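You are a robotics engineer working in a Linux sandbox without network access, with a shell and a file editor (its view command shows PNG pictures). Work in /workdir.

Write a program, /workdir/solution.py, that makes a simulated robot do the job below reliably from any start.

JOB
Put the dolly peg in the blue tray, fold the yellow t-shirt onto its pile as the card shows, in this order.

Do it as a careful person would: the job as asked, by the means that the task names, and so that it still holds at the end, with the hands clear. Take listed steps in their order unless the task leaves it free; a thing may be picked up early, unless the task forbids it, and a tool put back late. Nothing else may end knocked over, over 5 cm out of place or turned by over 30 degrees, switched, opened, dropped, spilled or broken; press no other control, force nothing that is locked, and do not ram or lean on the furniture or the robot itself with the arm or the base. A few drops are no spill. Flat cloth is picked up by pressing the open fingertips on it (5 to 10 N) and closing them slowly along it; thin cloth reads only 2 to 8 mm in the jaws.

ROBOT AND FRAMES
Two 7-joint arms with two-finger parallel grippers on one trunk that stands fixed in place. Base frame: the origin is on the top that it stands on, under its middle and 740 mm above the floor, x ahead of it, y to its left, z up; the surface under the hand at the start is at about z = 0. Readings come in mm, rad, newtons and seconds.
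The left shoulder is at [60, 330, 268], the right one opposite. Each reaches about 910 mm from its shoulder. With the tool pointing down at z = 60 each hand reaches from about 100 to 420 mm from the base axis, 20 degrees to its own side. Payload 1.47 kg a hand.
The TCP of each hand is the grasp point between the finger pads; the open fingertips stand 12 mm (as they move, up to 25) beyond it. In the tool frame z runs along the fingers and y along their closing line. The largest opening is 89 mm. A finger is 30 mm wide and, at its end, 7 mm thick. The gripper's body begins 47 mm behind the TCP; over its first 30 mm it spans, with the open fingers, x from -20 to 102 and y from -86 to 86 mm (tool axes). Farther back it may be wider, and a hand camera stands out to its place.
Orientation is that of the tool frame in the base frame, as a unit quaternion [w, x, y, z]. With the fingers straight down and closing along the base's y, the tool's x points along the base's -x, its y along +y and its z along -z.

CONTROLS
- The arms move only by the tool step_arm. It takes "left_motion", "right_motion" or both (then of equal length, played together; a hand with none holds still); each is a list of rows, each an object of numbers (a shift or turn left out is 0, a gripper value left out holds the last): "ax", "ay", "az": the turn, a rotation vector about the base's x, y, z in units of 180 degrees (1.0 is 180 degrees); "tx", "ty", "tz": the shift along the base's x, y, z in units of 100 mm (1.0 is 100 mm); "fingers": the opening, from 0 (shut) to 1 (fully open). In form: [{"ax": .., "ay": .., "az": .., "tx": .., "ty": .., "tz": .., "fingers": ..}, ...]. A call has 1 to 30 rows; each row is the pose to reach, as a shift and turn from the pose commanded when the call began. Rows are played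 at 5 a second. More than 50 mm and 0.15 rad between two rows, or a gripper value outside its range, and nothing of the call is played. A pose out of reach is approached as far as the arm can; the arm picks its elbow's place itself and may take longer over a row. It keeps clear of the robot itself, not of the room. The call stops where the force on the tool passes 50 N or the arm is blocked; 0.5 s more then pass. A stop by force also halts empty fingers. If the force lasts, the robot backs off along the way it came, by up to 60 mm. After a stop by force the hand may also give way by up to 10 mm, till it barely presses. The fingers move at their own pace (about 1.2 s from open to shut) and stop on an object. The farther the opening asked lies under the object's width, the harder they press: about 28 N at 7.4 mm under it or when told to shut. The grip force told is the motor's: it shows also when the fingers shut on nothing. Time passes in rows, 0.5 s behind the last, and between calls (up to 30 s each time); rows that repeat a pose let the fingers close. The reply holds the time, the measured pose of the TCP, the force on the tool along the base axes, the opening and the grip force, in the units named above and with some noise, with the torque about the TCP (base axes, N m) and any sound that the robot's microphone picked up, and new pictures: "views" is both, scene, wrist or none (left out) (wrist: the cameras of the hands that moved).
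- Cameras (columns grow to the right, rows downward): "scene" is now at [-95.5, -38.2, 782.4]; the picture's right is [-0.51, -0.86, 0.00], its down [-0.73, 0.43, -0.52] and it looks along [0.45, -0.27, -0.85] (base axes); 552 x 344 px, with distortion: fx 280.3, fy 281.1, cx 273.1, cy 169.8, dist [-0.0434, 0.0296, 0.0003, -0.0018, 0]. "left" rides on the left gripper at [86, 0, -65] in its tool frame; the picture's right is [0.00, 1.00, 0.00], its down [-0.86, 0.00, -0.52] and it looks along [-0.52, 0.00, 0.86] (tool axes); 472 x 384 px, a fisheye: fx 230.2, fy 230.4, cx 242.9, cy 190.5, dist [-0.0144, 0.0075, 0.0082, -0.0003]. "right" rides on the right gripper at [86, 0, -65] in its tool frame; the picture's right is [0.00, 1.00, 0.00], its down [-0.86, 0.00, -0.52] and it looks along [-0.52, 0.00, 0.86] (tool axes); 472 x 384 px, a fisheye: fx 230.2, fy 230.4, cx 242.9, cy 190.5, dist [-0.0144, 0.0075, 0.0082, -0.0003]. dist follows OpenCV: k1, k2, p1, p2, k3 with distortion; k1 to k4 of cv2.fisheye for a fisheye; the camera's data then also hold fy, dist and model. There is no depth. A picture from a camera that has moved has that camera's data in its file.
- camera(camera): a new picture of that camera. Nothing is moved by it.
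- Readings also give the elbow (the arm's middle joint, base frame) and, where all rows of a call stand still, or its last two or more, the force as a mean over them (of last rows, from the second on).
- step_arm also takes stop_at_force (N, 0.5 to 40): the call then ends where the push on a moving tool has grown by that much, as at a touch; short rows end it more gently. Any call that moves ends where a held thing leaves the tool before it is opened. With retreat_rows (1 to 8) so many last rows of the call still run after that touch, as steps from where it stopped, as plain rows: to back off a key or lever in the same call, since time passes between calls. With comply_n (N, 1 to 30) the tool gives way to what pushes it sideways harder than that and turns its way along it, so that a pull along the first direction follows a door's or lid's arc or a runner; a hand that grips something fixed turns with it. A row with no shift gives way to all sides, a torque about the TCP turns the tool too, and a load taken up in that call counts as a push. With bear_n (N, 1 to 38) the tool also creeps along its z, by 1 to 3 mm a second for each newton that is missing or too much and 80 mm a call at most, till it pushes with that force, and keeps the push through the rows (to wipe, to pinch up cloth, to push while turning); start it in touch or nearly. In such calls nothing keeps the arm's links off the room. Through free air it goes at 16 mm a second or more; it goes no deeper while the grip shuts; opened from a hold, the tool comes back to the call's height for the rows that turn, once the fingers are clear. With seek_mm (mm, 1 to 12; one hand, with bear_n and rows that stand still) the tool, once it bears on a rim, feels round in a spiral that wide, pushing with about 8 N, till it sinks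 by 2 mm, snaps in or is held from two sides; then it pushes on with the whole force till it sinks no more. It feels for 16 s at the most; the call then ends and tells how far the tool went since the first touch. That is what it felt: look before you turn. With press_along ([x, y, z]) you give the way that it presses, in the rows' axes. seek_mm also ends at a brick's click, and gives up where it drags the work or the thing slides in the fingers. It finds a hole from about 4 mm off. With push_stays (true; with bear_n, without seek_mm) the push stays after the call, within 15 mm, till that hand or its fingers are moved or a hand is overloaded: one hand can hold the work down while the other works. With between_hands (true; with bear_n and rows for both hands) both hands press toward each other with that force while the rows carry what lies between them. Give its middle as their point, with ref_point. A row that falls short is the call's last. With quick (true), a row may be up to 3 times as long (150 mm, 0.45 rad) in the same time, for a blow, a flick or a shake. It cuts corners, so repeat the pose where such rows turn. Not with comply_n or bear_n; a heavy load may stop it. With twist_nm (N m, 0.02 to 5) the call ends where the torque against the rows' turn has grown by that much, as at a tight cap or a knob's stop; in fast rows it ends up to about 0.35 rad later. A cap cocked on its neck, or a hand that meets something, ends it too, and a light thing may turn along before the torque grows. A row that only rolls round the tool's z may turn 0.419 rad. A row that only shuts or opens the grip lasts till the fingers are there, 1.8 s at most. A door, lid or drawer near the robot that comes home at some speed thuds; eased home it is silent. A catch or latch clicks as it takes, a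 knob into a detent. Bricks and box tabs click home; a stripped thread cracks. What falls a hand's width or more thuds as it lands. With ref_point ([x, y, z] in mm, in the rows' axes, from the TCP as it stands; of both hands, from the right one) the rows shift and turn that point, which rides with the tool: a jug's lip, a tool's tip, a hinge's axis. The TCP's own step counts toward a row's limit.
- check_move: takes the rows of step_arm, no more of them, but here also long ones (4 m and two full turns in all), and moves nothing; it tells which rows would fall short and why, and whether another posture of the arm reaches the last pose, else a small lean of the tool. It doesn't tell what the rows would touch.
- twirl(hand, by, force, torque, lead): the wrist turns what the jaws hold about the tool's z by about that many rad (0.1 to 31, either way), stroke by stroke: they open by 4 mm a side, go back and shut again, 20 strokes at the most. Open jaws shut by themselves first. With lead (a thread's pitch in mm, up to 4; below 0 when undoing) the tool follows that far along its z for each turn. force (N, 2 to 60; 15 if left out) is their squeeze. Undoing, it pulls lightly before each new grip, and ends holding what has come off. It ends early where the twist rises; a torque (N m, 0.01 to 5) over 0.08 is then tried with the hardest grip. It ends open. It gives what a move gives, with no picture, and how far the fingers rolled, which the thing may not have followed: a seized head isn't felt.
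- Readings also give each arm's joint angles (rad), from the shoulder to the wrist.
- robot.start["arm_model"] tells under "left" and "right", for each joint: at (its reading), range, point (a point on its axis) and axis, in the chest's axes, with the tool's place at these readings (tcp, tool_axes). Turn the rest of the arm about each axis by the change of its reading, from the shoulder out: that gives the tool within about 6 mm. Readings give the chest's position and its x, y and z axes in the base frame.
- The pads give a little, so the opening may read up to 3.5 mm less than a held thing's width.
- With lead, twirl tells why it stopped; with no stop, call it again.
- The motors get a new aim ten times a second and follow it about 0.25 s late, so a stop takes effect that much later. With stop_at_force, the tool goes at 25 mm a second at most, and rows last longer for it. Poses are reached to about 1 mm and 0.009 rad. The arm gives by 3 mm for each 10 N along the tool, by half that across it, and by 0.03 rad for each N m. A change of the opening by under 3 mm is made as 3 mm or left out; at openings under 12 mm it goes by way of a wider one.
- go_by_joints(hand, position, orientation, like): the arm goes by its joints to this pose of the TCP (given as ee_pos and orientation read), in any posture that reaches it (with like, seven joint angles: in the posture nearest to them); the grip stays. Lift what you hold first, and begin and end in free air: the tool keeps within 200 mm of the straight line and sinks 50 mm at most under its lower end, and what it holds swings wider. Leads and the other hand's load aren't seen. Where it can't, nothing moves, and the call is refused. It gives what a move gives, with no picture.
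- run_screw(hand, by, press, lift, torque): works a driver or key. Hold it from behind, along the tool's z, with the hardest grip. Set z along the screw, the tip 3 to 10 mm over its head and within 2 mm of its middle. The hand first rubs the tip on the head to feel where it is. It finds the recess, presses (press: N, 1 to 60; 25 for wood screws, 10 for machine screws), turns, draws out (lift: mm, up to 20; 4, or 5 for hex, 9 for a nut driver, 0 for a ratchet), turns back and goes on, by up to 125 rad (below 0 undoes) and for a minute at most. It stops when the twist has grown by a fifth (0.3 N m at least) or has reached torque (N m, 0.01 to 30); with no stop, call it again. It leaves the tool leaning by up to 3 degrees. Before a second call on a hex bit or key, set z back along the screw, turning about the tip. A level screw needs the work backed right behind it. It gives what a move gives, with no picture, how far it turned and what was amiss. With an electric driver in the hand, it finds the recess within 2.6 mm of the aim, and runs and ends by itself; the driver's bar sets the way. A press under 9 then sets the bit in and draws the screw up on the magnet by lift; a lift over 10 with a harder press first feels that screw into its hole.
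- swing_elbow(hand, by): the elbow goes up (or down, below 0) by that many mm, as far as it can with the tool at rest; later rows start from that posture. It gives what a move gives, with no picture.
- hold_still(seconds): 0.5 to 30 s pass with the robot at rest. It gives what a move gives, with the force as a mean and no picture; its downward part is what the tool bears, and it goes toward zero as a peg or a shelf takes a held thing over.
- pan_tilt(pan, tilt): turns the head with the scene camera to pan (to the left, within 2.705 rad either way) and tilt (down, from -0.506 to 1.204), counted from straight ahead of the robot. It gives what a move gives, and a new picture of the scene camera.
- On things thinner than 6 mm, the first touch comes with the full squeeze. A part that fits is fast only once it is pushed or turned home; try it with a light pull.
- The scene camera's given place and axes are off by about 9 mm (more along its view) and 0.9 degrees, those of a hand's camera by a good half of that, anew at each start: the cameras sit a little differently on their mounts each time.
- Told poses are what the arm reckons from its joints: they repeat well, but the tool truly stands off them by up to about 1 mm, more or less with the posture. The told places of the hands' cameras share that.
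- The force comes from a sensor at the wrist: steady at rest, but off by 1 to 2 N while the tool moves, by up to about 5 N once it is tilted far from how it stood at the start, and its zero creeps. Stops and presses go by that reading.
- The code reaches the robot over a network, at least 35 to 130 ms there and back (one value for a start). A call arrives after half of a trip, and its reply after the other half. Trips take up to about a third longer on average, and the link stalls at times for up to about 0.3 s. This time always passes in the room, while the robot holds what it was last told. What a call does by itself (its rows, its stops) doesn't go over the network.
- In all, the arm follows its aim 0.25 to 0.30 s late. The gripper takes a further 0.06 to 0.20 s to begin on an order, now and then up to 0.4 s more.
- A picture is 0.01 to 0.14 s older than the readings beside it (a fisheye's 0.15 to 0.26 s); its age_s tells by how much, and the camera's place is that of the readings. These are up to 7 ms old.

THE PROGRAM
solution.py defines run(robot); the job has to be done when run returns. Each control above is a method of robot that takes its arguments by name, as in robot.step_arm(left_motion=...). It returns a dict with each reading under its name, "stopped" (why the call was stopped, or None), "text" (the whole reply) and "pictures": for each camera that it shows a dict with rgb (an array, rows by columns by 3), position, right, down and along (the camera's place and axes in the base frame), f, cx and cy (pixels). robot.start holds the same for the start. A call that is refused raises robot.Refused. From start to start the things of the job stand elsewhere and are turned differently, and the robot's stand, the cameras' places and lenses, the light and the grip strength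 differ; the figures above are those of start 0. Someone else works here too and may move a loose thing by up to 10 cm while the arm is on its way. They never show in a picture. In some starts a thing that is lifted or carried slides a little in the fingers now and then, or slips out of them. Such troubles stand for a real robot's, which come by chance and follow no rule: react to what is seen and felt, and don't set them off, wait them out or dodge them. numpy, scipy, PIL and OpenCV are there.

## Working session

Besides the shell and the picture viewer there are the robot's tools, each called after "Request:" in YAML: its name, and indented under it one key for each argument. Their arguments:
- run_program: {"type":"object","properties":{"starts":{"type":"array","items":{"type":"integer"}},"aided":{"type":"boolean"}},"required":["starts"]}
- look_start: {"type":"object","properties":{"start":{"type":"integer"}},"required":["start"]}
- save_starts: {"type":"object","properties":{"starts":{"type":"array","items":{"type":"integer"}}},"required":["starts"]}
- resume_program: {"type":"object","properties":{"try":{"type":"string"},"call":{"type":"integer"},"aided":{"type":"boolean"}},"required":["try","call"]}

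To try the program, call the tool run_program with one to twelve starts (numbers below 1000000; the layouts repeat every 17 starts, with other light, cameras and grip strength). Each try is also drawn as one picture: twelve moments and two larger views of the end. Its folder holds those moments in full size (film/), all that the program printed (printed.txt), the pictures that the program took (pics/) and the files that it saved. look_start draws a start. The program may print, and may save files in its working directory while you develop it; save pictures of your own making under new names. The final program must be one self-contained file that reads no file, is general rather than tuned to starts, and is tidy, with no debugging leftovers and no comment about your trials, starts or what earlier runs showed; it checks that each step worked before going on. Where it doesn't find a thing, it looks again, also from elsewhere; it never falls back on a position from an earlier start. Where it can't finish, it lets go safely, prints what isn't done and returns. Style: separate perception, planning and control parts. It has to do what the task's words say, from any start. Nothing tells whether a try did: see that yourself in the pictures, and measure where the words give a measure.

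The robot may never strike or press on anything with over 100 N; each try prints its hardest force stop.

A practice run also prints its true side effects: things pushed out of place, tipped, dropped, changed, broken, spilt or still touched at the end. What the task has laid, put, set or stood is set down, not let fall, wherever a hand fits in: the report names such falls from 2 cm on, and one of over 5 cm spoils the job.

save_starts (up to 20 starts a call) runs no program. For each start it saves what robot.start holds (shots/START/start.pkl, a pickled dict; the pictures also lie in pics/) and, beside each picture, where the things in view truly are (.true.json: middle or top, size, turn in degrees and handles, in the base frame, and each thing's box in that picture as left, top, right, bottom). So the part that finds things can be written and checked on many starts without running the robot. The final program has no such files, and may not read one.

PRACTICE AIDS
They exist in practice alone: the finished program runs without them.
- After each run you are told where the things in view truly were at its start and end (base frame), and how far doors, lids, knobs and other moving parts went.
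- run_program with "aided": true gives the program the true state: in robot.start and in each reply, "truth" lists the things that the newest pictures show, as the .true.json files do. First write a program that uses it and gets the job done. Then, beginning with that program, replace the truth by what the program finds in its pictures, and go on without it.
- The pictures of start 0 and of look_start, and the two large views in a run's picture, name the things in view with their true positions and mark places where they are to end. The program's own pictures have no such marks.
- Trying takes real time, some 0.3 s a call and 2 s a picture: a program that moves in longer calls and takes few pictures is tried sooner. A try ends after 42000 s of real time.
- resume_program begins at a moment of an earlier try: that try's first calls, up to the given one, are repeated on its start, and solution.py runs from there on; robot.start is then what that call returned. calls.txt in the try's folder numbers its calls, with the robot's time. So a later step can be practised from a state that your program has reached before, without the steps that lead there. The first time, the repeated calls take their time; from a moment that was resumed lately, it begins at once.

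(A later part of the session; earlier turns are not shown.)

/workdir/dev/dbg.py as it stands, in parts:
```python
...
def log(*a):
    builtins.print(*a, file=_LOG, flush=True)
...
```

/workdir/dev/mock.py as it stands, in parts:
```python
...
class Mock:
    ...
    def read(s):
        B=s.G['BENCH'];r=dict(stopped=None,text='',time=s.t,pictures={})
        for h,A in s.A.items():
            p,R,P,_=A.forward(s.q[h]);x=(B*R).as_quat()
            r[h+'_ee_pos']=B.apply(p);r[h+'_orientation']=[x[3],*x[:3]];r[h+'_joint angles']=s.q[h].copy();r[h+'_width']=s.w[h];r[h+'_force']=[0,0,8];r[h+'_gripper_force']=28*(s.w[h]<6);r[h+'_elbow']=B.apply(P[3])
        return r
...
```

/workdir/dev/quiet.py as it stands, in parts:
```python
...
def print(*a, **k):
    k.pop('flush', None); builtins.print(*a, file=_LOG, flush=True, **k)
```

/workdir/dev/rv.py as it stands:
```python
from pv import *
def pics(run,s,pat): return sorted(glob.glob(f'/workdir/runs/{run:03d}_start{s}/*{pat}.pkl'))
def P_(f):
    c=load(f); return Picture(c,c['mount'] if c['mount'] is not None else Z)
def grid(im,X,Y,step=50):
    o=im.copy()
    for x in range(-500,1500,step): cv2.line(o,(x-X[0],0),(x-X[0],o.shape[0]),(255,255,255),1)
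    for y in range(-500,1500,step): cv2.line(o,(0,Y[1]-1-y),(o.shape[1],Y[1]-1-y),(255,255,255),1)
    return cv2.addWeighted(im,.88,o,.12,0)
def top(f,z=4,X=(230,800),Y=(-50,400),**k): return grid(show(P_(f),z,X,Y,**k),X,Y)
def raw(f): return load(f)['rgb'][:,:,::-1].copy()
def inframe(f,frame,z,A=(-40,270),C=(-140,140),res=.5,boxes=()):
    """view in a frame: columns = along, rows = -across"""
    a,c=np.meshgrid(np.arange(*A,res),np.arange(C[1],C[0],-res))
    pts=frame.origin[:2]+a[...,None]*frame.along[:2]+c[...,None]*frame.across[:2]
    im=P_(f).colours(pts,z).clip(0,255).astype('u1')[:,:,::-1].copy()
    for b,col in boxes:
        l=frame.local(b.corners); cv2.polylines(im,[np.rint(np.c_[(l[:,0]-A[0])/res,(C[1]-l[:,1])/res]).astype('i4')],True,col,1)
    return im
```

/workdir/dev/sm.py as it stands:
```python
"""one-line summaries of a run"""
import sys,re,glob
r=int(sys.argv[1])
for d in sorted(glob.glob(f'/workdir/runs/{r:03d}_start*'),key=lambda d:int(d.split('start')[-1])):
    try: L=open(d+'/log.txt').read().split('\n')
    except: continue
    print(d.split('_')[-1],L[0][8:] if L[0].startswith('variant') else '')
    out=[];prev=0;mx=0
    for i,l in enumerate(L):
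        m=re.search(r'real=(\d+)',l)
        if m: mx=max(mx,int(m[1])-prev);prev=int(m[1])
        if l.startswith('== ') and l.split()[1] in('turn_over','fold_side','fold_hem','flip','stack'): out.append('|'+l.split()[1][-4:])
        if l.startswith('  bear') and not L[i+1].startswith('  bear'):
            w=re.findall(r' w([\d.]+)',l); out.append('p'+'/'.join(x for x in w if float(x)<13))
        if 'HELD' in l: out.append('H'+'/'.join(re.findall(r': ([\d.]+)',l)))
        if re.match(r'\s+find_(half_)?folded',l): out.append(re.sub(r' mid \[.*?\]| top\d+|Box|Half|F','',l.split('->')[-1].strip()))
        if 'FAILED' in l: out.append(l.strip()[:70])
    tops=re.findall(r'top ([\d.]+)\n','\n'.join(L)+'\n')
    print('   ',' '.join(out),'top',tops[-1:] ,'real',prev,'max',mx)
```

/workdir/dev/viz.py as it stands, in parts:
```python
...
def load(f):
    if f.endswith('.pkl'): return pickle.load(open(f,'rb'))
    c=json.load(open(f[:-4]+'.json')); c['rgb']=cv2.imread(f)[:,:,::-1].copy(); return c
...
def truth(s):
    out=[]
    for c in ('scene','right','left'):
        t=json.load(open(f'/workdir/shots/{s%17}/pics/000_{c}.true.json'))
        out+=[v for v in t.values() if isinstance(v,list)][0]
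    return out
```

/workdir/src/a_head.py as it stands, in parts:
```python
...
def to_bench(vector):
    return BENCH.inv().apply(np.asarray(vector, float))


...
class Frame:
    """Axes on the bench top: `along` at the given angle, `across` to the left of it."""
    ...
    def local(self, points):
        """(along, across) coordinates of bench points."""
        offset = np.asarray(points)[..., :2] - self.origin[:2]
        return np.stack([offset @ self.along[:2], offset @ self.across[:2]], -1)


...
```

Request:
run_program:
  starts: [38,39,42,43,61,45,46,47,49,53,57,48]
  aided: true

```text
start 38: the program ran to its end; ended at 280 s after 197 calls; force stops 0; side effects: none; picture: runs/029_start38/film.png
truly, at the start (base frame, mm): dolly peg middle [665.0, -393.0, 8.0], turned -126.0 degrees; dolly tray top [212.0, -28.0, 4.0], turned 141.0 degrees; yellow t-shirt middle [413.0, -294.0, 2.0], its own corners (two of the hem, then the upper outer ends) [[694.0, -248.0, 2.0], [459.0, -13.0, 2.0], [153.0, -197.0, 3.0], [510.0, -554.0, 3.0]], the middle of its top edge [269.0, -438.0, 2.0], 100% lying open; folding card middle [465.0, -758.0, 133.0], turned 134.0 degrees; blue tray middle [212.0, -28.0, 15.0], turned 141.0 degrees; folded yellow t-shirt middle [797.0, -512.0, 31.0], turned 135.0 degrees
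truly, at the end (base frame, mm): dolly peg middle [212.0, -31.0, 12.0], turned -129.0 degrees; dolly tray top [212.0, -28.0, 4.0], turned 141.0 degrees; yellow t-shirt middle [803.0, -505.0, 53.0], its own corners (two of the hem, then the upper outer ends) [[786.0, -636.0, 42.0], [698.0, -548.0, 47.0], [850.0, -540.0, 54.0], [731.0, -489.0, 57.0]], the middle of its top edge [721.0, -586.0, 43.0], 28% lying open; folded yellow t-shirt middle [797.0, -512.0, 31.0], turned 135.0 degrees; folded yellow t-shirt middle [800.0, -513.0, 10.0], turned 133.0 degrees; folding card middle [465.0, -758.0, 133.0], turned 134.0 degrees; blue tray middle [212.0, -28.0, 15.0], turned 141.0 degrees

start 39: the program ran to its end; ended at 271 s after 199 calls; force stops 0; side effects: none; picture: runs/029_start39/film.png
truly, at the start (base frame, mm): dolly peg middle [650.0, -437.0, 8.0], turned -120.0 degrees; dolly tray top [205.0, -67.0, 4.0], turned 133.0 degrees; yellow t-shirt middle [413.0, -294.0, 2.0], its own corners (two of the hem, then the upper outer ends) [[694.0, -248.0, 2.0], [459.0, -13.0, 2.0], [153.0, -197.0, 3.0], [510.0, -554.0, 3.0]], the middle of its top edge [269.0, -438.0, 2.0], 100% lying open; folding card middle [341.0, -692.0, 133.0], turned 134.0 degrees; blue tray middle [205.0, -67.0, 15.0], turned 133.0 degrees
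truly, at the end (base frame, mm): dolly peg middle [205.0, -68.0, 12.0], turned -138.0 degrees; dolly tray top [205.0, -67.0, 4.0], turned 133.0 degrees; yellow t-shirt middle [762.0, -543.0, 53.0], its own corners (two of the hem, then the upper outer ends) [[778.0, -661.0, 43.0], [675.0, -606.0, 47.0], [798.0, -585.0, 52.0], [688.0, -553.0, 56.0]], the middle of its top edge [708.0, -649.0, 43.0], 29% lying open; folded yellow t-shirt middle [760.0, -553.0, 31.0], turned 152.0 degrees; folded yellow t-shirt middle [767.0, -557.0, 10.0], turned 149.0 degrees; folding card middle [341.0, -692.0, 133.0], turned 134.0 degrees

start 42: the program ran to its end; ended at 271 s after 196 calls; force stops 0; side effects: none; picture: runs/029_start42/film.png
truly, at the start (base frame, mm): dolly peg middle [634.0, -295.0, 8.0], turned 58.0 degrees; dolly tray top [236.0, -4.0, 4.0], turned 171.0 degrees; yellow t-shirt middle [377.0, -259.0, 2.0], its own corners (two of the hem, then the upper outer ends) [[659.0, -213.0, 2.0], [424.0, 23.0, 2.0], [118.0, -162.0, 3.0], [475.0, -519.0, 3.0]], the middle of its top edge [234.0, -402.0, 2.0], 100% lying open; folding card middle [358.0, -735.0, 133.0], turned 129.0 degrees; blue tray middle [236.0, -4.0, 15.0], turned 171.0 degrees; folded yellow t-shirt middle [682.0, -572.0, 31.0], turned 137.0 degrees; folded yellow t-shirt middle [686.0, -573.0, 10.0], turned 134.0 degrees
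truly, at the end (base frame, mm): dolly peg middle [238.0, -2.0, 12.0], turned 82.0 degrees; dolly tray top [236.0, -4.0, 4.0], turned 171.0 degrees; yellow t-shirt middle [689.0, -567.0, 53.0], its own corners (two of the hem, then the upper outer ends) [[663.0, -678.0, 51.0], [563.0, -578.0, 52.0], [709.0, -614.0, 49.0], [625.0, -562.0, 58.0]], the middle of its top edge [614.0, -660.0, 43.0], 29% lying open; folded yellow t-shirt middle [682.0, -572.0, 31.0], turned 137.0 degrees; folded yellow t-shirt middle [686.0, -573.0, 10.0], turned 134.0 degrees; folding card middle [358.0, -735.0, 133.0], turned 129.0 degrees; blue tray middle [236.0, -4.0, 15.0], turned 171.0 degrees

start 43: the program ran to its end; ended at 276 s after 201 calls; force stops 0; side effects: none; picture: runs/029_start43/film.png
truly, at the start (base frame, mm): dolly peg middle [630.0, -435.0, 8.0], turned -126.0 degrees; dolly tray top [198.0, -33.0, 4.0], turned 161.0 degrees; yellow t-shirt middle [413.0, -294.0, 2.0], its own corners (two of the hem, then the upper outer ends) [[694.0, -248.0, 2.0], [459.0, -13.0, 2.0], [153.0, -197.0, 3.0], [510.0, -554.0, 3.0]], the middle of its top edge [269.0, -438.0, 2.0], 100% lying open; blue tray middle [198.0, -33.0, 15.0], turned 161.0 degrees
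truly, at the end (base frame, mm): dolly peg middle [197.0, -37.0, 12.0], turned -110.0 degrees; dolly tray top [198.0, -33.0, 4.0], turned 161.0 degrees; yellow t-shirt middle [752.0, -590.0, 53.0], its own corners (two of the hem, then the upper outer ends) [[690.0, -687.0, 43.0], [649.0, -565.0, 46.0], [759.0, -639.0, 50.0], [688.0, -550.0, 61.0]], the middle of its top edge [635.0, -625.0, 43.0], 29% lying open; folded yellow t-shirt middle [739.0, -598.0, 31.0], turned 110.0 degrees; folded yellow t-shirt middle [746.0, -602.0, 10.0], turned 108.0 degrees; folding card middle [429.0, -807.0, 133.0], turned 131.0 degrees

start 61: the program ran to its end; ended at 288 s after 214 calls; force stops 0; side effects: none; picture: runs/029_start61/film.png
truly, at the start (base frame, mm): dolly peg middle [635.0, -478.0, 8.0], turned -126.0 degrees; dolly tray top [242.0, -54.0, 4.0], turned 140.0 degrees; yellow t-shirt middle [413.0, -294.0, 2.0], its own corners (two of the hem, then the upper outer ends) [[694.0, -248.0, 2.0], [459.0, -13.0, 2.0], [153.0, -197.0, 3.0], [510.0, -554.0, 3.0]], the middle of its top edge [269.0, -438.0, 2.0], 100% lying open; folding card middle [295.0, -668.0, 133.0], turned 137.0 degrees; blue tray middle [242.0, -54.0, 15.0], turned 140.0 degrees; folded yellow t-shirt middle [768.0, -602.0, 31.0], turned 103.0 degrees
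truly, at the end (base frame, mm): dolly peg middle [240.0, -58.0, 12.0], turned -131.0 degrees; dolly tray top [242.0, -54.0, 4.0], turned 140.0 degrees; yellow t-shirt middle [788.0, -622.0, 54.0], its own corners (two of the hem, then the upper outer ends) [[702.0, -687.0, 43.0], [680.0, -577.0, 46.0], [793.0, -678.0, 51.0], [724.0, -579.0, 56.0]], the middle of its top edge [670.0, -643.0, 43.0], 28% lying open; folded yellow t-shirt middle [768.0, -602.0, 31.0], turned 103.0 degrees; folded yellow t-shirt middle [775.0, -607.0, 10.0], turned 100.0 degrees; blue tray middle [242.0, -54.0, 15.0], turned 140.0 degrees

start 45: the program ran to its end; ended at 286 s after 199 calls; force stops 0; side effects: none; picture: runs/029_start45/film.png
truly, at the start (base frame, mm): dolly peg middle [641.0, -484.0, 8.0], turned -136.0 degrees; dolly tray top [181.0, -54.0, 4.0], turned 126.0 degrees; yellow t-shirt middle [413.0, -294.0, 2.0], its own corners (two of the hem, then the upper outer ends) [[694.0, -248.0, 2.0], [459.0, -13.0, 2.0], [153.0, -197.0, 3.0], [510.0, -554.0, 3.0]], the middle of its top edge [269.0, -438.0, 2.0], 100% lying open; folding card middle [459.0, -747.0, 133.0], turned 133.0 degrees; blue tray middle [181.0, -54.0, 15.0], turned 126.0 degrees
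truly, at the end (base frame, mm): dolly peg middle [177.0, -57.0, 12.0], turned -145.0 degrees; dolly tray top [181.0, -54.0, 4.0], turned 126.0 degrees; yellow t-shirt middle [734.0, -609.0, 53.0], its own corners (two of the hem, then the upper outer ends) [[739.0, -727.0, 43.0], [644.0, -653.0, 46.0], [743.0, -669.0, 47.0], [655.0, -609.0, 59.0]], the middle of its top edge [660.0, -698.0, 43.0], 29% lying open; folded yellow t-shirt middle [733.0, -619.0, 31.0], turned 143.0 degrees; folded yellow t-shirt middle [739.0, -625.0, 10.0], turned 141.0 degrees; folding card middle [459.0, -747.0, 133.0], turned 133.0 degrees

start 46: the program ran to its end; ended at 273 s after 198 calls; force stops 0; side effects: none; picture: runs/029_start46/film.png
truly, at the start (base frame, mm): dolly peg middle [639.0, -313.0, 8.0], turned -111.0 degrees; dolly tray top [217.0, 12.0, 4.0], turned 113.0 degrees; yellow t-shirt middle [377.0, -259.0, 2.0], its own corners (two of the hem, then the upper outer ends) [[659.0, -213.0, 2.0], [424.0, 22.0, 2.0], [118.0, -162.0, 3.0], [475.0, -519.0, 3.0]], the middle of its top edge [234.0, -402.0, 2.0], 100% lying open; folding card middle [316.0, -659.0, 133.0], turned 134.0 degrees; blue tray middle [217.0, 12.0, 15.0], turned 113.0 degrees; folded yellow t-shirt middle [698.0, -562.0, 31.0], turned 147.0 degrees; folded yellow t-shirt middle [705.0, -568.0, 10.0], turned 144.0 degrees
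truly, at the end (base frame, mm): dolly peg middle [214.0, 10.0, 12.0], turned -158.0 degrees; dolly tray top [217.0, 12.0, 4.0], turned 113.0 degrees; yellow t-shirt middle [700.0, -549.0, 53.0], its own corners (two of the hem, then the upper outer ends) [[709.0, -678.0, 43.0], [595.0, -601.0, 46.0], [749.0, -588.0, 50.0], [623.0, -542.0, 57.0]], the middle of its top edge [629.0, -641.0, 43.0], 27% lying open; folded yellow t-shirt middle [698.0, -562.0, 31.0], turned 147.0 degrees; folded yellow t-shirt middle [705.0, -568.0, 10.0], turned 144.0 degrees; folding card middle [316.0, -659.0, 133.0], turned 134.0 degrees; blue tray middle [217.0, 12.0, 15.0], turned 113.0 degrees

start 47: the program ran to its end; ended at 269 s after 198 calls; force stops 0; side effects: none; picture: runs/029_start47/film.png
truly, at the start (base frame, mm): dolly peg middle [600.0, -334.0, 8.0], turned -145.0 degrees; dolly tray top [236.0, 24.0, 4.0], turned 117.0 degrees; yellow t-shirt middle [377.0, -259.0, 2.0], its own corners (two of the hem, then the upper outer ends) [[659.0, -213.0, 2.0], [424.0, 22.0, 2.0], [118.0, -162.0, 3.0], [475.0, -519.0, 3.0]], the middle of its top edge [234.0, -402.0, 2.0], 100% lying open; folding card middle [370.0, -722.0, 133.0], turned 133.0 degrees; blue tray middle [236.0, 24.0, 15.0], turned 117.0 degrees; folded yellow t-shirt middle [708.0, -550.0, 31.0], turned 103.0 degrees; folded yellow t-shirt middle [715.0, -554.0, 10.0], turned 100.0 degrees
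truly, at the end (base frame, mm): dolly peg middle [237.0, 23.0, 12.0], turned -153.0 degrees; dolly tray top [236.0, 24.0, 4.0], turned 117.0 degrees; yellow t-shirt middle [726.0, -541.0, 54.0], its own corners (two of the hem, then the upper outer ends) [[633.0, -616.0, 45.0], [613.0, -497.0, 47.0], [737.0, -593.0, 51.0], [678.0, -480.0, 57.0]], the middle of its top edge [610.0, -549.0, 43.0], 28% lying open; folded yellow t-shirt middle [709.0, -553.0, 31.0], turned 102.0 degrees; folded yellow t-shirt middle [715.0, -554.0, 10.0], turned 100.0 degrees; folding card middle [370.0, -722.0, 133.0], turned 133.0 degrees; blue tray middle [236.0, 24.0, 15.0], turned 117.0 degrees

start 49: the program ran to its end; ended at 286 s after 205 calls; force stops 0; side effects: none; picture: runs/029_start49/film.png
truly, at the start (base frame, mm): dolly peg middle [670.0, -335.0, 8.0], turned -120.0 degrees; dolly tray top [212.0, -23.0, 4.0], turned 150.0 degrees; yellow t-shirt middle [413.0, -294.0, 2.0], its own corners (two of the hem, then the upper outer ends) [[694.0, -248.0, 2.0], [459.0, -13.0, 2.0], [153.0, -197.0, 3.0], [510.0, -554.0, 3.0]], the middle of its top edge [269.0, -438.0, 2.0], 100% lying open; blue tray middle [212.0, -23.0, 15.0], turned 150.0 degrees; folding card middle [414.0, -779.0, 133.0], turned 130.0 degrees
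truly, at the end (base frame, mm): dolly peg middle [211.0, -27.0, 12.0], turned -120.0 degrees; dolly tray top [212.0, -23.0, 4.0], turned 150.0 degrees; yellow t-shirt middle [712.0, -615.0, 55.0], its own corners (two of the hem, then the upper outer ends) [[648.0, -713.0, 43.0], [609.0, -630.0, 46.0], [730.0, -675.0, 51.0], [650.0, -568.0, 60.0]], the middle of its top edge [598.0, -653.0, 43.0], 26% lying open; folded yellow t-shirt middle [700.0, -620.0, 31.0], turned 114.0 degrees; folded yellow t-shirt middle [707.0, -624.0, 10.0], turned 112.0 degrees; folding card middle [414.0, -779.0, 133.0], turned 130.0 degrees; blue tray middle [212.0, -23.0, 15.0], turned 150.0 degrees

start 53: the program ran to its end; ended at 274 s after 201 calls; force stops 0; side effects: none; picture: runs/029_start53/film.png
truly, at the start (base frame, mm): dolly peg middle [711.0, -318.0, 8.0], turned -131.0 degrees; dolly tray top [211.0, -72.0, 4.0], turned 130.0 degrees; yellow t-shirt middle [413.0, -294.0, 2.0], its own corners (two of the hem, then the upper outer ends) [[694.0, -248.0, 2.0], [459.0, -13.0, 2.0], [153.0, -197.0, 3.0], [510.0, -554.0, 3.0]], the middle of its top edge [269.0, -438.0, 2.0], 100% lying open; blue tray middle [211.0, -72.0, 15.0], turned 130.0 degrees; folding card middle [452.0, -780.0, 133.0], turned 129.0 degrees
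truly, at the end (base frame, mm): dolly peg middle [209.0, -74.0, 12.0], turned -139.0 degrees; dolly tray top [211.0, -72.0, 4.0], turned 130.0 degrees; yellow t-shirt middle [696.0, -591.0, 54.0], its own corners (two of the hem, then the upper outer ends) [[641.0, -693.0, 43.0], [587.0, -611.0, 46.0], [732.0, -641.0, 50.0], [632.0, -564.0, 63.0]], the middle of its top edge [611.0, -668.0, 43.0], 27% lying open; folded yellow t-shirt middle [687.0, -603.0, 31.0], turned 130.0 degrees; folded yellow t-shirt middle [687.0, -601.0, 10.0], turned 127.0 degrees; folding card middle [452.0, -780.0, 133.0], turned 129.0 degrees

start 57: the program ran to its end; ended at 300 s after 212 calls; force stops 0; side effects: none; picture: runs/029_start57/film.png
truly, at the start (base frame, mm): dolly peg middle [729.0, -387.0, 8.0], turned -127.0 degrees; dolly tray top [202.0, -37.0, 4.0], turned 167.0 degrees; yellow t-shirt middle [413.0, -294.0, 2.0], its own corners (two of the hem, then the upper outer ends) [[694.0, -248.0, 2.0], [459.0, -13.0, 2.0], [153.0, -197.0, 3.0], [510.0, -554.0, 3.0]], the middle of its top edge [269.0, -438.0, 2.0], 100% lying open; blue tray middle [202.0, -37.0, 15.0], turned 167.0 degrees; folding card middle [468.0, -789.0, 133.0], turned 139.0 degrees
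truly, at the end (base frame, mm): dolly peg middle [200.0, -41.0, 12.0], turned -103.0 degrees; dolly tray top [202.0, -37.0, 4.0], turned 167.0 degrees; yellow t-shirt middle [767.0, -617.0, 53.0], its own corners (two of the hem, then the upper outer ends) [[798.0, -722.0, 47.0], [677.0, -687.0, 46.0], [816.0, -647.0, 50.0], [702.0, -667.0, 56.0]], the middle of its top edge [730.0, -728.0, 43.0], 28% lying open; folded yellow t-shirt middle [752.0, -619.0, 31.0], turned 163.0 degrees; folded yellow t-shirt middle [753.0, -616.0, 10.0], turned 160.0 degrees; folding card middle [468.0, -789.0, 133.0], turned 139.0 degrees

start 48: the program ran to its end; ended at 287 s after 212 calls; force stops 0; side effects: none; picture: runs/029_start48/film.png
truly, at the start (base frame, mm): dolly peg middle [615.0, -438.0, 8.0], turned -159.0 degrees; dolly tray top [222.0, -54.0, 4.0], turned 123.0 degrees; yellow t-shirt middle [413.0, -294.0, 2.0], its own corners (two of the hem, then the upper outer ends) [[694.0, -248.0, 2.0], [459.0, -13.0, 2.0], [153.0, -197.0, 3.0], [510.0, -554.0, 3.0]], the middle of its top edge [269.0, -438.0, 2.0], 100% lying open; blue tray middle [222.0, -54.0, 15.0], turned 123.0 degrees; folding card middle [450.0, -814.0, 133.0], turned 138.0 degrees
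truly, at the end (base frame, mm): dolly peg middle [218.0, -56.0, 12.0], turned -147.0 degrees; dolly tray top [222.0, -54.0, 4.0], turned 123.0 degrees; yellow t-shirt middle [798.0, -583.0, 53.0], its own corners (two of the hem, then the upper outer ends) [[786.0, -718.0, 13.0], [693.0, -586.0, 46.0], [822.0, -643.0, 50.0], [724.0, -579.0, 57.0]], the middle of its top edge [690.0, -638.0, 43.0], 29% lying open; folded yellow t-shirt middle [783.0, -580.0, 31.0], turned 125.0 degrees; folded yellow t-shirt middle [783.0, -578.0, 10.0], turned 122.0 degrees; folding card middle [450.0, -814.0, 133.0], turned 138.0 degrees; blue tray middle [222.0, -54.0, 15.0], turned 123.0 degrees
```

```bash
cd /workdir/dev; export PYTHONPATH=.:$PYTHONPATH; python sm.py 29; python t28.py 29; tail -n3 ../runs/029_*/printed.txt | grep -v "^$" | grep -B1 "Not"; python t30.py 29; python fin.py 29 43 47 48 38 61 49 39 45 53 42 46 57 >/dev/null
```

```text
start38 1 {'STILL': 1, 'STACK_GATHER': 25, 'STACK_SHORT': 23, 'HEM_DRIFT': 6} layout 4
    |over p H3.5/4.1 ((275,80 a-15.6) corner [ -7. 246.] tip [315. 333.]) |side p H2.7/2.7 ((296,171 a-14.4) L441 W169) flank 86 |_hem p p H5.9/4.9 ((380,142 a-14.5) L225 W184) flank 94 |flip p p H7.6/7.6 ((608,326 a251.8) L223 W185) flank 92 |tack p p H6.5 top ['77.0'] real 4983 max 146
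start39 2 {'STILL': 1, 'HEM_DRIFT': 6} layout 5
    |over p H5.6/3.6 ((304,79 a-15.8) corner [ -2. 252.] tip [327. 345.]) |side p H2.8/2.4 ((330,171 a-14.5) L441 W171) flank 87 |_hem p p H6.4/4.4 ((383,149 a-14.5) L219 W184) flank 94 |flip p p H7.6/7.6 ((608,279 a251.2) L230 W183) flank 94 |tack p p H7.2 top ['77.0'] real 4826 max 152
start42 3 {'STILL': 0.7, 'STACK_GATHER': 27, 'STACK_SHORT': 25, 'HEM_DRIFT': 3} layout 8
    |over p H3.2/4.4 ((278,76 a-14.5) corner [ -4. 241.] tip [329. 342.]) |side p H2.7/2.4 ((303,165 a-12.4) L440 W170) flank 87 |_hem p p H6.5/3.6 ((378,143 a-13.3) L217 W188) flank 95 |flip p p H7.1/8.8 ((604,261 a254.1) L221 W185) flank 90 |tack p p H6.8 top ['76.0'] real 4902 max 145
start43 0 {'HEM_DRIFT': 1} layout 9
    |over p p H3.9/3.9 ((282,76 a-14.7) corner [ -5. 239.] tip [319. 341.]) |side p H2.8/2.3 ((304,169 a-13.5) L442 W170) flank 87 |_hem p p H6.0/3.9 ((379,147 a-14.7) L222 W188) flank 95 |flip p p H8.1/6.9 ((614,319 a250.5) L228 W191) flank 98 |tack p p H6.0 top ['76.0'] real 4903 max 153
start45 2 {'STILL': 1, 'HEM_DRIFT': 6} layout 11
    |over p p H4.1/4.3 ((263,73 a-13.8) corner [  1. 248.] tip [328. 341.]) |side p H2.4/2.4 ((286,167 a-12.5) L444 W166) flank 85 |_hem p p H5.9/3.2 ((383,146 a-12.0) L220 W188) flank 95 |flip p p H7.3/6.8 ((605,260 a252.3) L224 W192) flank 100 |tack p p H5.9 top ['74.0'] real 5038 max 136
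start46 3 {'STILL': 0.7, 'STACK_GATHER': 27, 'STACK_SHORT': 25, 'HEM_DRIFT': 3} layout 12
    |over p p H4.3/4.0 ((269,78 a-15.1) corner [ -5. 245.] tip [325. 345.]) |side p H2.3/2.3 ((292,170 a-13.6) L443 W169) flank 86 |_hem p p H7.3/4.3 ((379,142 a-13.3) L222 W187) flank 94 |flip p p H7.6/7.3 ((603,266 a255.0) L223 W183) flank 93 |tack p p H6.3 top ['79.0'] real 5089 max 152
start47 0 {'HEM_DRIFT': 1} layout 13
    |over p H4.4/4.4 ((260,74 a-14.5) corner [-11. 232.] tip [320. 342.]) |side p H2.0/2.0 ((286,164 a-12.6) L436 W173) flank 88 |_hem p p H6.4/4.8 ((384,131 a-14.4) L218 W192) flank 97 |flip p p H8.8/8.4 ((628,319 a241.4) L225 W189) flank 97 |tack p p H6.0 top ['80.0'] real 4853 max 144
start48 0 {'HEM_DRIFT': 1} layout 14
    |over p H3.5/3.5 ((282,82 a-15.8) corner [ -4. 247.] tip [326. 344.]) |side p H2.8/2.4 ((304,172 a-14.0) L444 W167) flank 85 |_hem p p H3.8/4.5 ((376,144 a-16.0) L223 W180) flank 91 |flip p p H8.0/6.6 ((604,331 a257.3) L238 W191) flank 98 |tack p p p p H8.0 top ['84.0'] real 5268 max 150
start49 1 {'STILL': 1, 'STACK_GATHER': 25, 'STACK_SHORT': 23, 'HEM_DRIFT': 6} layout 15
    |over p H4.8/3.6 ((281,81 a-16.0) corner [ -5. 245.] tip [324. 345.]) |side p p2.5 H3.6/2.5 ((302,172 a-14.6) L442 W153) flank 79 |_hem p p H5.1/4.8 ((379,149 a-13.8) L220 W170) flank 87 |flip p p H7.2/6.8 ((604,316 a255.1) L229 W172) flank 89 |tack p p H6.1 top ['82.0'] real 5139 max 128
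start53 2 {'STILL': 1, 'HEM_DRIFT': 6} layout 2
    |over p p H4.0/3.6 ((300,77 a-15.2) corner [ -2. 245.] tip [323. 338.]) |side p H2.3/2.7 ((323,170 a-14.1) L443 W172) flank 90 |_hem p p H6.3/4.0 ((379,150 a-14.5) L220 W182) flank 91 |flip p p H7.1/6.7 ((604,260 a254.2) L226 W183) flank 91 |tack p p H6.3 top ['75.0'] real 4888 max 115
start57 3 {'STILL': 0.7, 'STACK_GATHER': 27, 'STACK_SHORT': 25, 'HEM_DRIFT': 3} layout 6
    |over p H3.2/4.5 ((280,72 a-14.0) corner [ -7. 234.] tip [325. 342.]) |side p H2.9/2.4 ((301,161 a-11.7) L440 W171) flank 88 |_hem p p H5.1/3.2 ((382,143 a-13.8) L218 W188) flank 95 |flip p p H7.7/7.2 ((602,259 a251.6) L230 W187) flank 95 |tack p p p p H9.6 top ['79.0'] real 5860 max 212
start61 1 {'STILL': 1, 'STACK_GATHER': 25, 'STACK_SHORT': 23, 'HEM_DRIFT': 6} layout 10
    |over p p H4.7/3.6 ((303,77 a-14.9) corner [ -5. 239.] tip [323. 341.]) |side p H2.9/2.3 ((330,170 a-14.0) L438 W171) flank 88 |_hem p p H4.7/4.4 ((384,151 a-15.7) L220 W184) flank 92 |flip p p H7.5/7.3 ((622,316 a246.2) L233 W187) flank 94 |tack p p p p H8.3 top ['83.0'] real 5377 max 154
29 38 lean  -18  19 d 759 out -0.52 | hull angle  -0.2 rect   0.0 226x201 | along    7..233 across  -99..102 cen [118.   1.] top 77
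29 39 lean   -6  19 d 734 out -0.18 | hull angle   3.4 rect   1.4 231x200 | along    3..235 across -102..99 cen [118.  -2.] top 77
29 42 lean   -7   4 d 667 out -0.37 | hull angle   3.2 rect   1.8 228x211 | along    7..235 across -105..106 cen [118.   1.] top 76
29 43 lean  -17   3 d 730 out -0.75 | hull angle  -4.9 rect  -1.6 232x204 | along   -2..232 across -102..102 cen [113.  -1.] top 76
29 45 lean   -7  18 d 732 out -0.24 | hull angle  -1.1 rect  -0.9 230x208 | along    3..232 across -104..104 cen [118.  -3.] top 74
29 46 lean   -5   8 d 679 out -0.23 | hull angle  -5.9 rect  -2.7 222x203 | along    1..228 across -104..97 cen [116.  -3.] top 79
29 47 lean  -10  -8 d 686 out -0.86 | hull angle  -5.7 rect  -3.9 222x202 | along   -6..222 across -105..96 cen [109.  -6.] top 80
29 48 lean  -20  17 d 765 out -0.59 | hull angle  -5.4 rect  -4.0 231x201 | along    0..237 across  -93..108 cen [117.   9.] top 84
29 49 lean  -13   2 d 702 out -0.66 | hull angle  -1.1 rect  -4.0 226x189 | along    1..232 across  -95..94 cen [116.   1.] top 82
29 53 lean   -8   4 d 684 out -0.45 | hull angle   1.5 rect  -0.7 226x201 | along   -1..225 across -105..95 cen [112.  -4.] top 75
29 57 lean    3  24 d 750 out 0.10 | hull angle  -0.5 rect   0.9 227x198 | along    5..233 across  -88..110 cen [117.   8.] top 79
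29 61 lean  -23   4 d 758 out -0.83 | hull angle  -4.2 rect  -1.9 228x204 | along   -2..228 across  -85..120 cen [112.  17.] top 83
29 38 moved [0. 0.] [-2.  8.] n 6 | neck-hem: bench -85/ 26 pinch -91/ 34 laid -86/ 41 end -81/ 43 tops 38.0 77.0 far hem/neck move at release [-3.  0.  1.  1.  2.]
29 39 moved [0. 0.] [-1.  5.] n 6 | neck-hem: bench -67/ 32 pinch -74/ 39 laid -73/ 46 end -67/ 49 tops 36.0 77.0 far hem/neck move at release [-2.  0. -1. -1.  3.]
29 42 moved [0. 0.] [0. 5.] n 6 | neck-hem: bench -53/ 63 pinch -51/ 71 laid -50/ 88 end -48/ 93 tops 46.0 76.0 far hem/neck move at release [4. 1. 0. 0. 6.]
29 43 moved [0. 0.] [0. 4.] n 6 | neck-hem: bench -81/ 28 pinch -83/ 38 laid -80/ 48 end -77/ 52 tops 33.0 76.0 far hem/neck move at release [1. 0. 0. 1. 4.]
29 45 moved [0. 0.] [-1.  3.] n 6 | neck-hem: bench -72/ 29 pinch -73/ 37 laid -81/ 40 end -81/ 40 tops 36.0 74.0 far hem/neck move at release [-1.  0.  0.  0.  0.]
29 46 moved [0. 0.] [0. 8.] n 6 | neck-hem: bench -88/ 25 pinch -87/ 38 laid -87/ 51 end -87/ 50 tops 35.0 79.0 far hem/neck move at release [-1.  0. -1.  0. -1.]
29 47 moved [0. 0.] [-1.  2.] n 6 | neck-hem: bench -75/ 36 pinch -73/ 41 laid -69/ 49 end -70/ 50 tops 35.0 80.0 far hem/neck move at release [ 1. -1. -0.  0. -0.]
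29 48 moved [0. 0.] [0. 5.] n 9 | neck-hem: bench -125/ 18 pinch -116/ 27 laid -113/ 37 end -121/ 41 tops 37.0 84.0 far hem/neck move at release [11.  0.  5. -1.  4.]
29 49 moved [0. 0.] [-1.  6.] n 6 | neck-hem: bench -76/ -9 pinch -79/  1 laid -77/ 12 end -75/ 17 tops 37.0 82.0 far hem/neck move at release [3. 0. 1. 0. 5.]
29 53 moved [0. 0.] [0. 2.] n 6 | neck-hem: bench -45/ 45 pinch -48/ 49 laid -40/ 56 end -38/ 59 tops 37.0 75.0 far hem/neck move at release [1. 0. 0. 0. 3.]
29 57 moved [0. 0.] [-1. 11.] n 9 | neck-hem: bench -69/ 31 pinch -64/ 45 laid -58/ 62 end -63/ 63 tops 37.0 79.0 far hem/neck move at release [5. 0. 6. 0. 0.]
29 61 moved [0. 0.] [0. 6.] n 9 | neck-hem: bench -51/ 59 pinch -47/ 64 laid -52/ 59 end -50/ 62 tops 40.0 83.0 far hem/neck move at release [2. 1. 9. 0. 4.]
```

View /workdir/dev/m1.png

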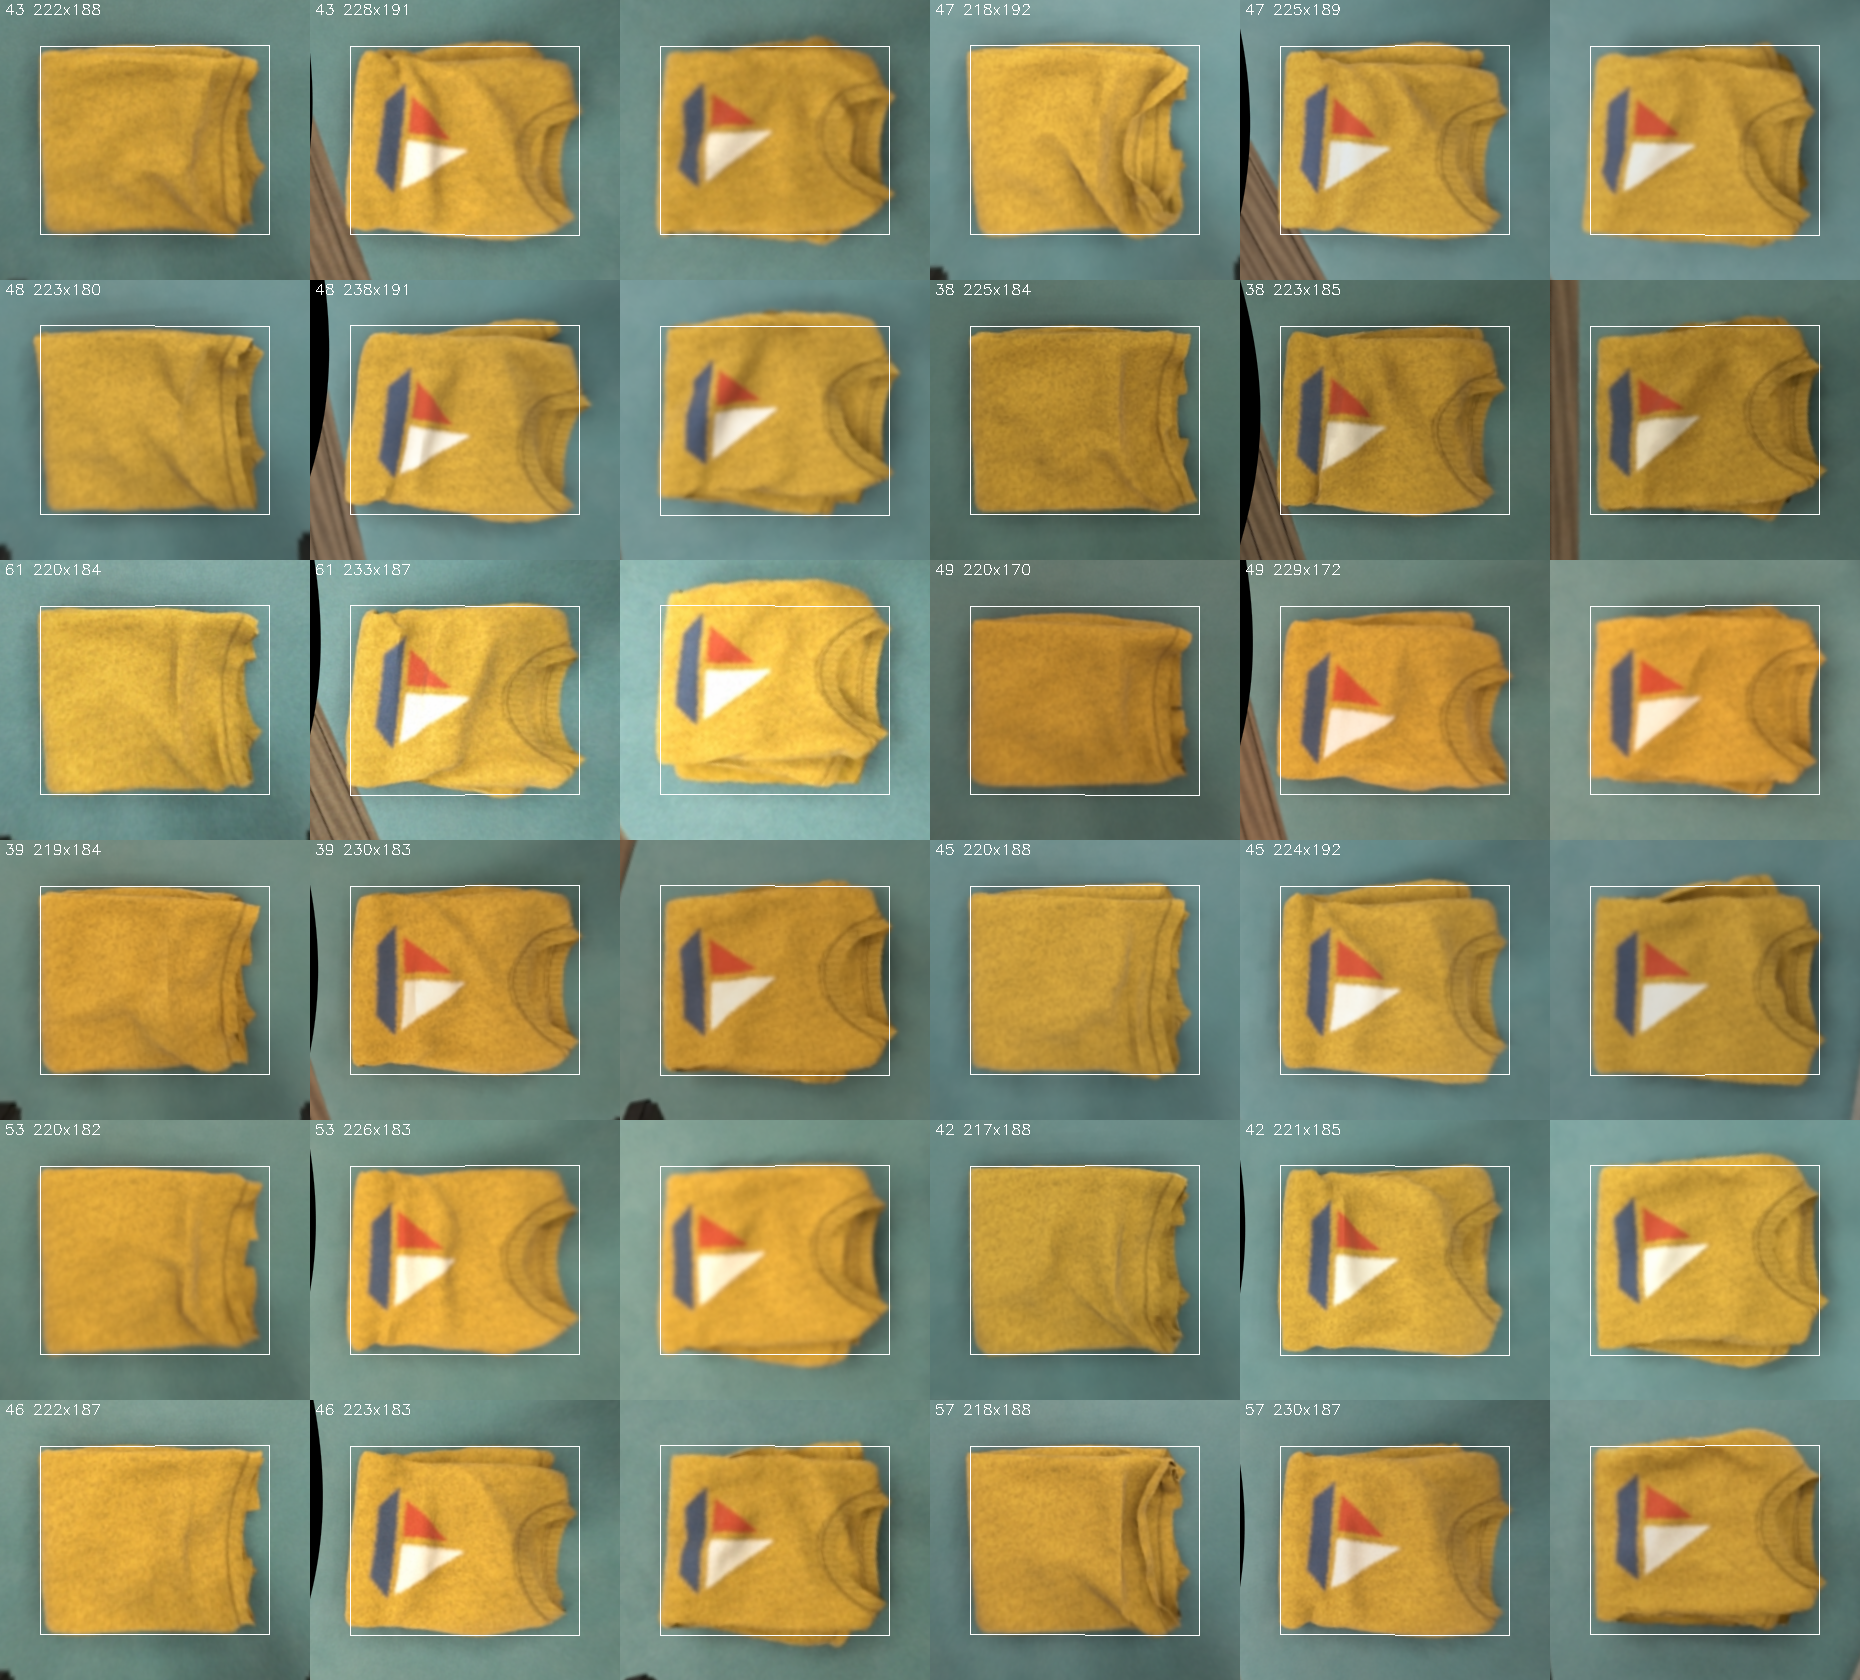

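```bash
cd /workdir/dev; export PYTHONPATH=.:$PYTHONPATH; cat > t32.py <<'E'
"""hem corners and sleeve tips through the stages, in each stage's frame"""
from fin import *
for run in map(int,sys.argv[1:]):
  for d in sorted(glob.glob(f'/workdir/runs/{run:03d}_start*'),key=lambda d:int(d.split('start')[-1])):
    s=int(d.split('start')[-1]); L=open(d+'/log.txt').read(); out=[]
    for nm,x,y,a in re.findall(r'pic (\S+_see_(?:half_folded|strip|packet|flipped)) #\d+\n(?:\s+truth.*\n)?\s+find_(?:half_)?folded -> \w+\(F\((-?\d+),(-?\d+) a(-?[\d.]+)\)',L):
        fr=Frame(np.array([float(x),float(y),0]),float(a))
        t=[t for t in load(f'{d}/{nm}.pkl')['truth'] if t['name']=='yellow t-shirt'][0]
        p=to_bench(t['own_corners']+[t['neck']]); l=fr.local(p)
        out.append(' '.join('%3.0f,%4.0f'%tuple(l[i]) for i in (0,1))+' n%4.0f t%2.0f'%(l[4,1],t['top_z']))
    print(run,s,' | '.join(out))
E
python t32.py 28 29; for s in 48 57 61; do sed -n '/== stack/,/HELD/p' ../runs/029_start$s/log.txt | grep "step #" | cut -d'|' -f2 | awk '{for(i=1;i<=NF;i++) if($i ~ /^w/) printf "%s ",$i}'; echo; done
```

```text
28 21   4,  83 -10, 230 n  93 t23 |   3,  -6  -8,  23 n   2 t30 | 200,  -4 220,  42 n   1 t49 | 194,  42 186, -61 n  -7 t37
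28 22   1,  69  -3, 245 n  93 t19 |   2, -19   3,  12 n   1 t37 | 215, -21 211,  33 n   4 t37 | 203,  49 191, -55 n -14 t37
28 25   4,  71  -4, 237 n  89 t27 |   2, -16  -7,  21 n   4 t26 | 207, -14 222,  38 n -10 t41 | 201,  25 186, -46 n -13 t40
28 31   1,  64  -5, 245 n  92 t19 |   1, -24   1,  13 n   2 t35 | 213, -23 215,  34 n  16 t36 | 212,  68 190, -57 n -23 t38
28 33   6,  79  -5, 238 n  88 t22 |   7, -15   1,  16 n  -2 t30 | 222, -18 218,  25 n  15 t32 | 215,  48 202, -46 n -16 t37
28 34   4,  71  -2, 248 n  90 t20 |  -2, -35   4,   5 n  -2 t34 | 229, -34 224,  22 n  -3 t35 | 222,  71 205, -41 n -12 t40
28 35   1,  75   2, 252 n  89 t21 |   0, -12   4,   5 n  -2 t32 | 216, -16 217,  15 n   0 t35 | 219,  51 199, -47 n  -7 t37
28 36   6,  80  -6, 229 n  91 t26 |   7, -11  -4,  30 n   1 t30 | 210, -14 221,  48 n -10 t40 | 180,  24 176, -55 n  -9 t40
28 37   7,  78  -3, 238 n  87 t24 |   5, -10   0,  17 n  -6 t31 | 216, -15 221,  24 n   6 t35 | 209,  35 191, -41 n  -8 t40
28 40   3,  69  -6, 235 n  92 t24 |   1, -19  -7,  22 n   5 t29 | 198, -31 200,  50 n  13 t54 | 189,  60 185, -63 n  -8 t35
28 41   4,  69 -10, 241 n  91 t23 |   6, -14   5,  -0 n   1 t32 | 222, -21 217,  17 n  13 t33 | 218,  62 203, -30 n -29 t33
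28 44   3,  72  -4, 248 n  88 t25 |   1, -35   3,  11 n  -4 t42 | 216, -26 217,  35 n -15 t45 | 209,  58 197, -54 n  12 t34
29 38   3,  68  -8, 244 n  91 t23 |   3, -21   2,   9 n   2 t39 | 220, -23 217,  32 n  17 t37 | 210,  64 193, -47 n -21 t38
29 39   4,  75  -2, 251 n  92 t20 |   3, -12   5,   4 n   1 t31 | 201, -14 210,  21 n  12 t40 | 203,  58 196, -41 n  -9 t36
29 42   4,  72  -4, 235 n  90 t23 |   1, -25  -4,  23 n   0 t31 | 209, -23 213,  43 n  10 t39 | 202,  49 190, -66 n  -4 t46
29 43   5,  71  -4, 238 n  92 t19 |   8, -20   1,  20 n   1 t36 | 204, -13 211,  39 n  19 t42 | 197,  57 185, -52 n -24 t33
29 45   3,  75   1, 246 n  88 t20 |   7, -14   4,  10 n   4 t35 | 206, -23 212,  26 n  14 t33 | 195,  57 191, -44 n -15 t36
29 46   5,  73  -5, 244 n  91 t23 |   5, -14   1,  14 n   5 t31 | 212, -22 221,  38 n  17 t35 | 207,  61 184, -51 n -26 t35
29 47  13,  78 -12, 229 n  90 t25 |   9, -11  -6,  31 n   1 t34 | 213, -13 215,  48 n  20 t42 | 206,  52 194, -60 n -23 t35
29 48   2,  65  -4, 244 n  89 t20 |   3, -22   4,   5 n   2 t33 | 210, -18 206,  31 n  13 t45 | 213,  89 186, -54 n -36 t37
29 49   1,  67  -6, 244 n  93 t22 |   4, -13   6, -11 n  11 t39 | 214, -13 212,   2 n  17 t42 | 198,  47 198, -20 n -29 t37
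29 53  -0,  70  -2, 244 n  91 t21 |   3, -20   3,  11 n   2 t37 | 217, -12 216,  36 n  11 t42 | 210,  40 190, -50 n  -5 t37
29 57   6,  77  -6, 233 n  89 t23 |   6, -11   1,  20 n  -3 t33 | 211, -12 215,  42 n  14 t36 | 199,  49 191, -51 n -20 t37
29 61   3,  66  -5, 238 n  90 t21 |   2, -24  -4,  19 n   2 t33 | 209, -11 214,  49 n  15 t48 | 204,  43 190, -68 n  -9 t40
w37.4 w28.0 w20.6 w14.3 w7.3 w5.2 w5.2 w37.1 w47.9 w38.8 w29.7 w20.6 w13.6 w8.4 w8.0 
w33.6 w24.0 w15.2 w7.2 w4.8 w4.8 w32.3 w43.2 w33.6 w25.9 w21.6 w15.7 w10.9 w9.6 
w30.7 w22.1 w13.5 w7.3 w5.2 w5.2 w31.2 w41.6 w32.0 w22.9 w14.3 w9.1 w8.3 
```

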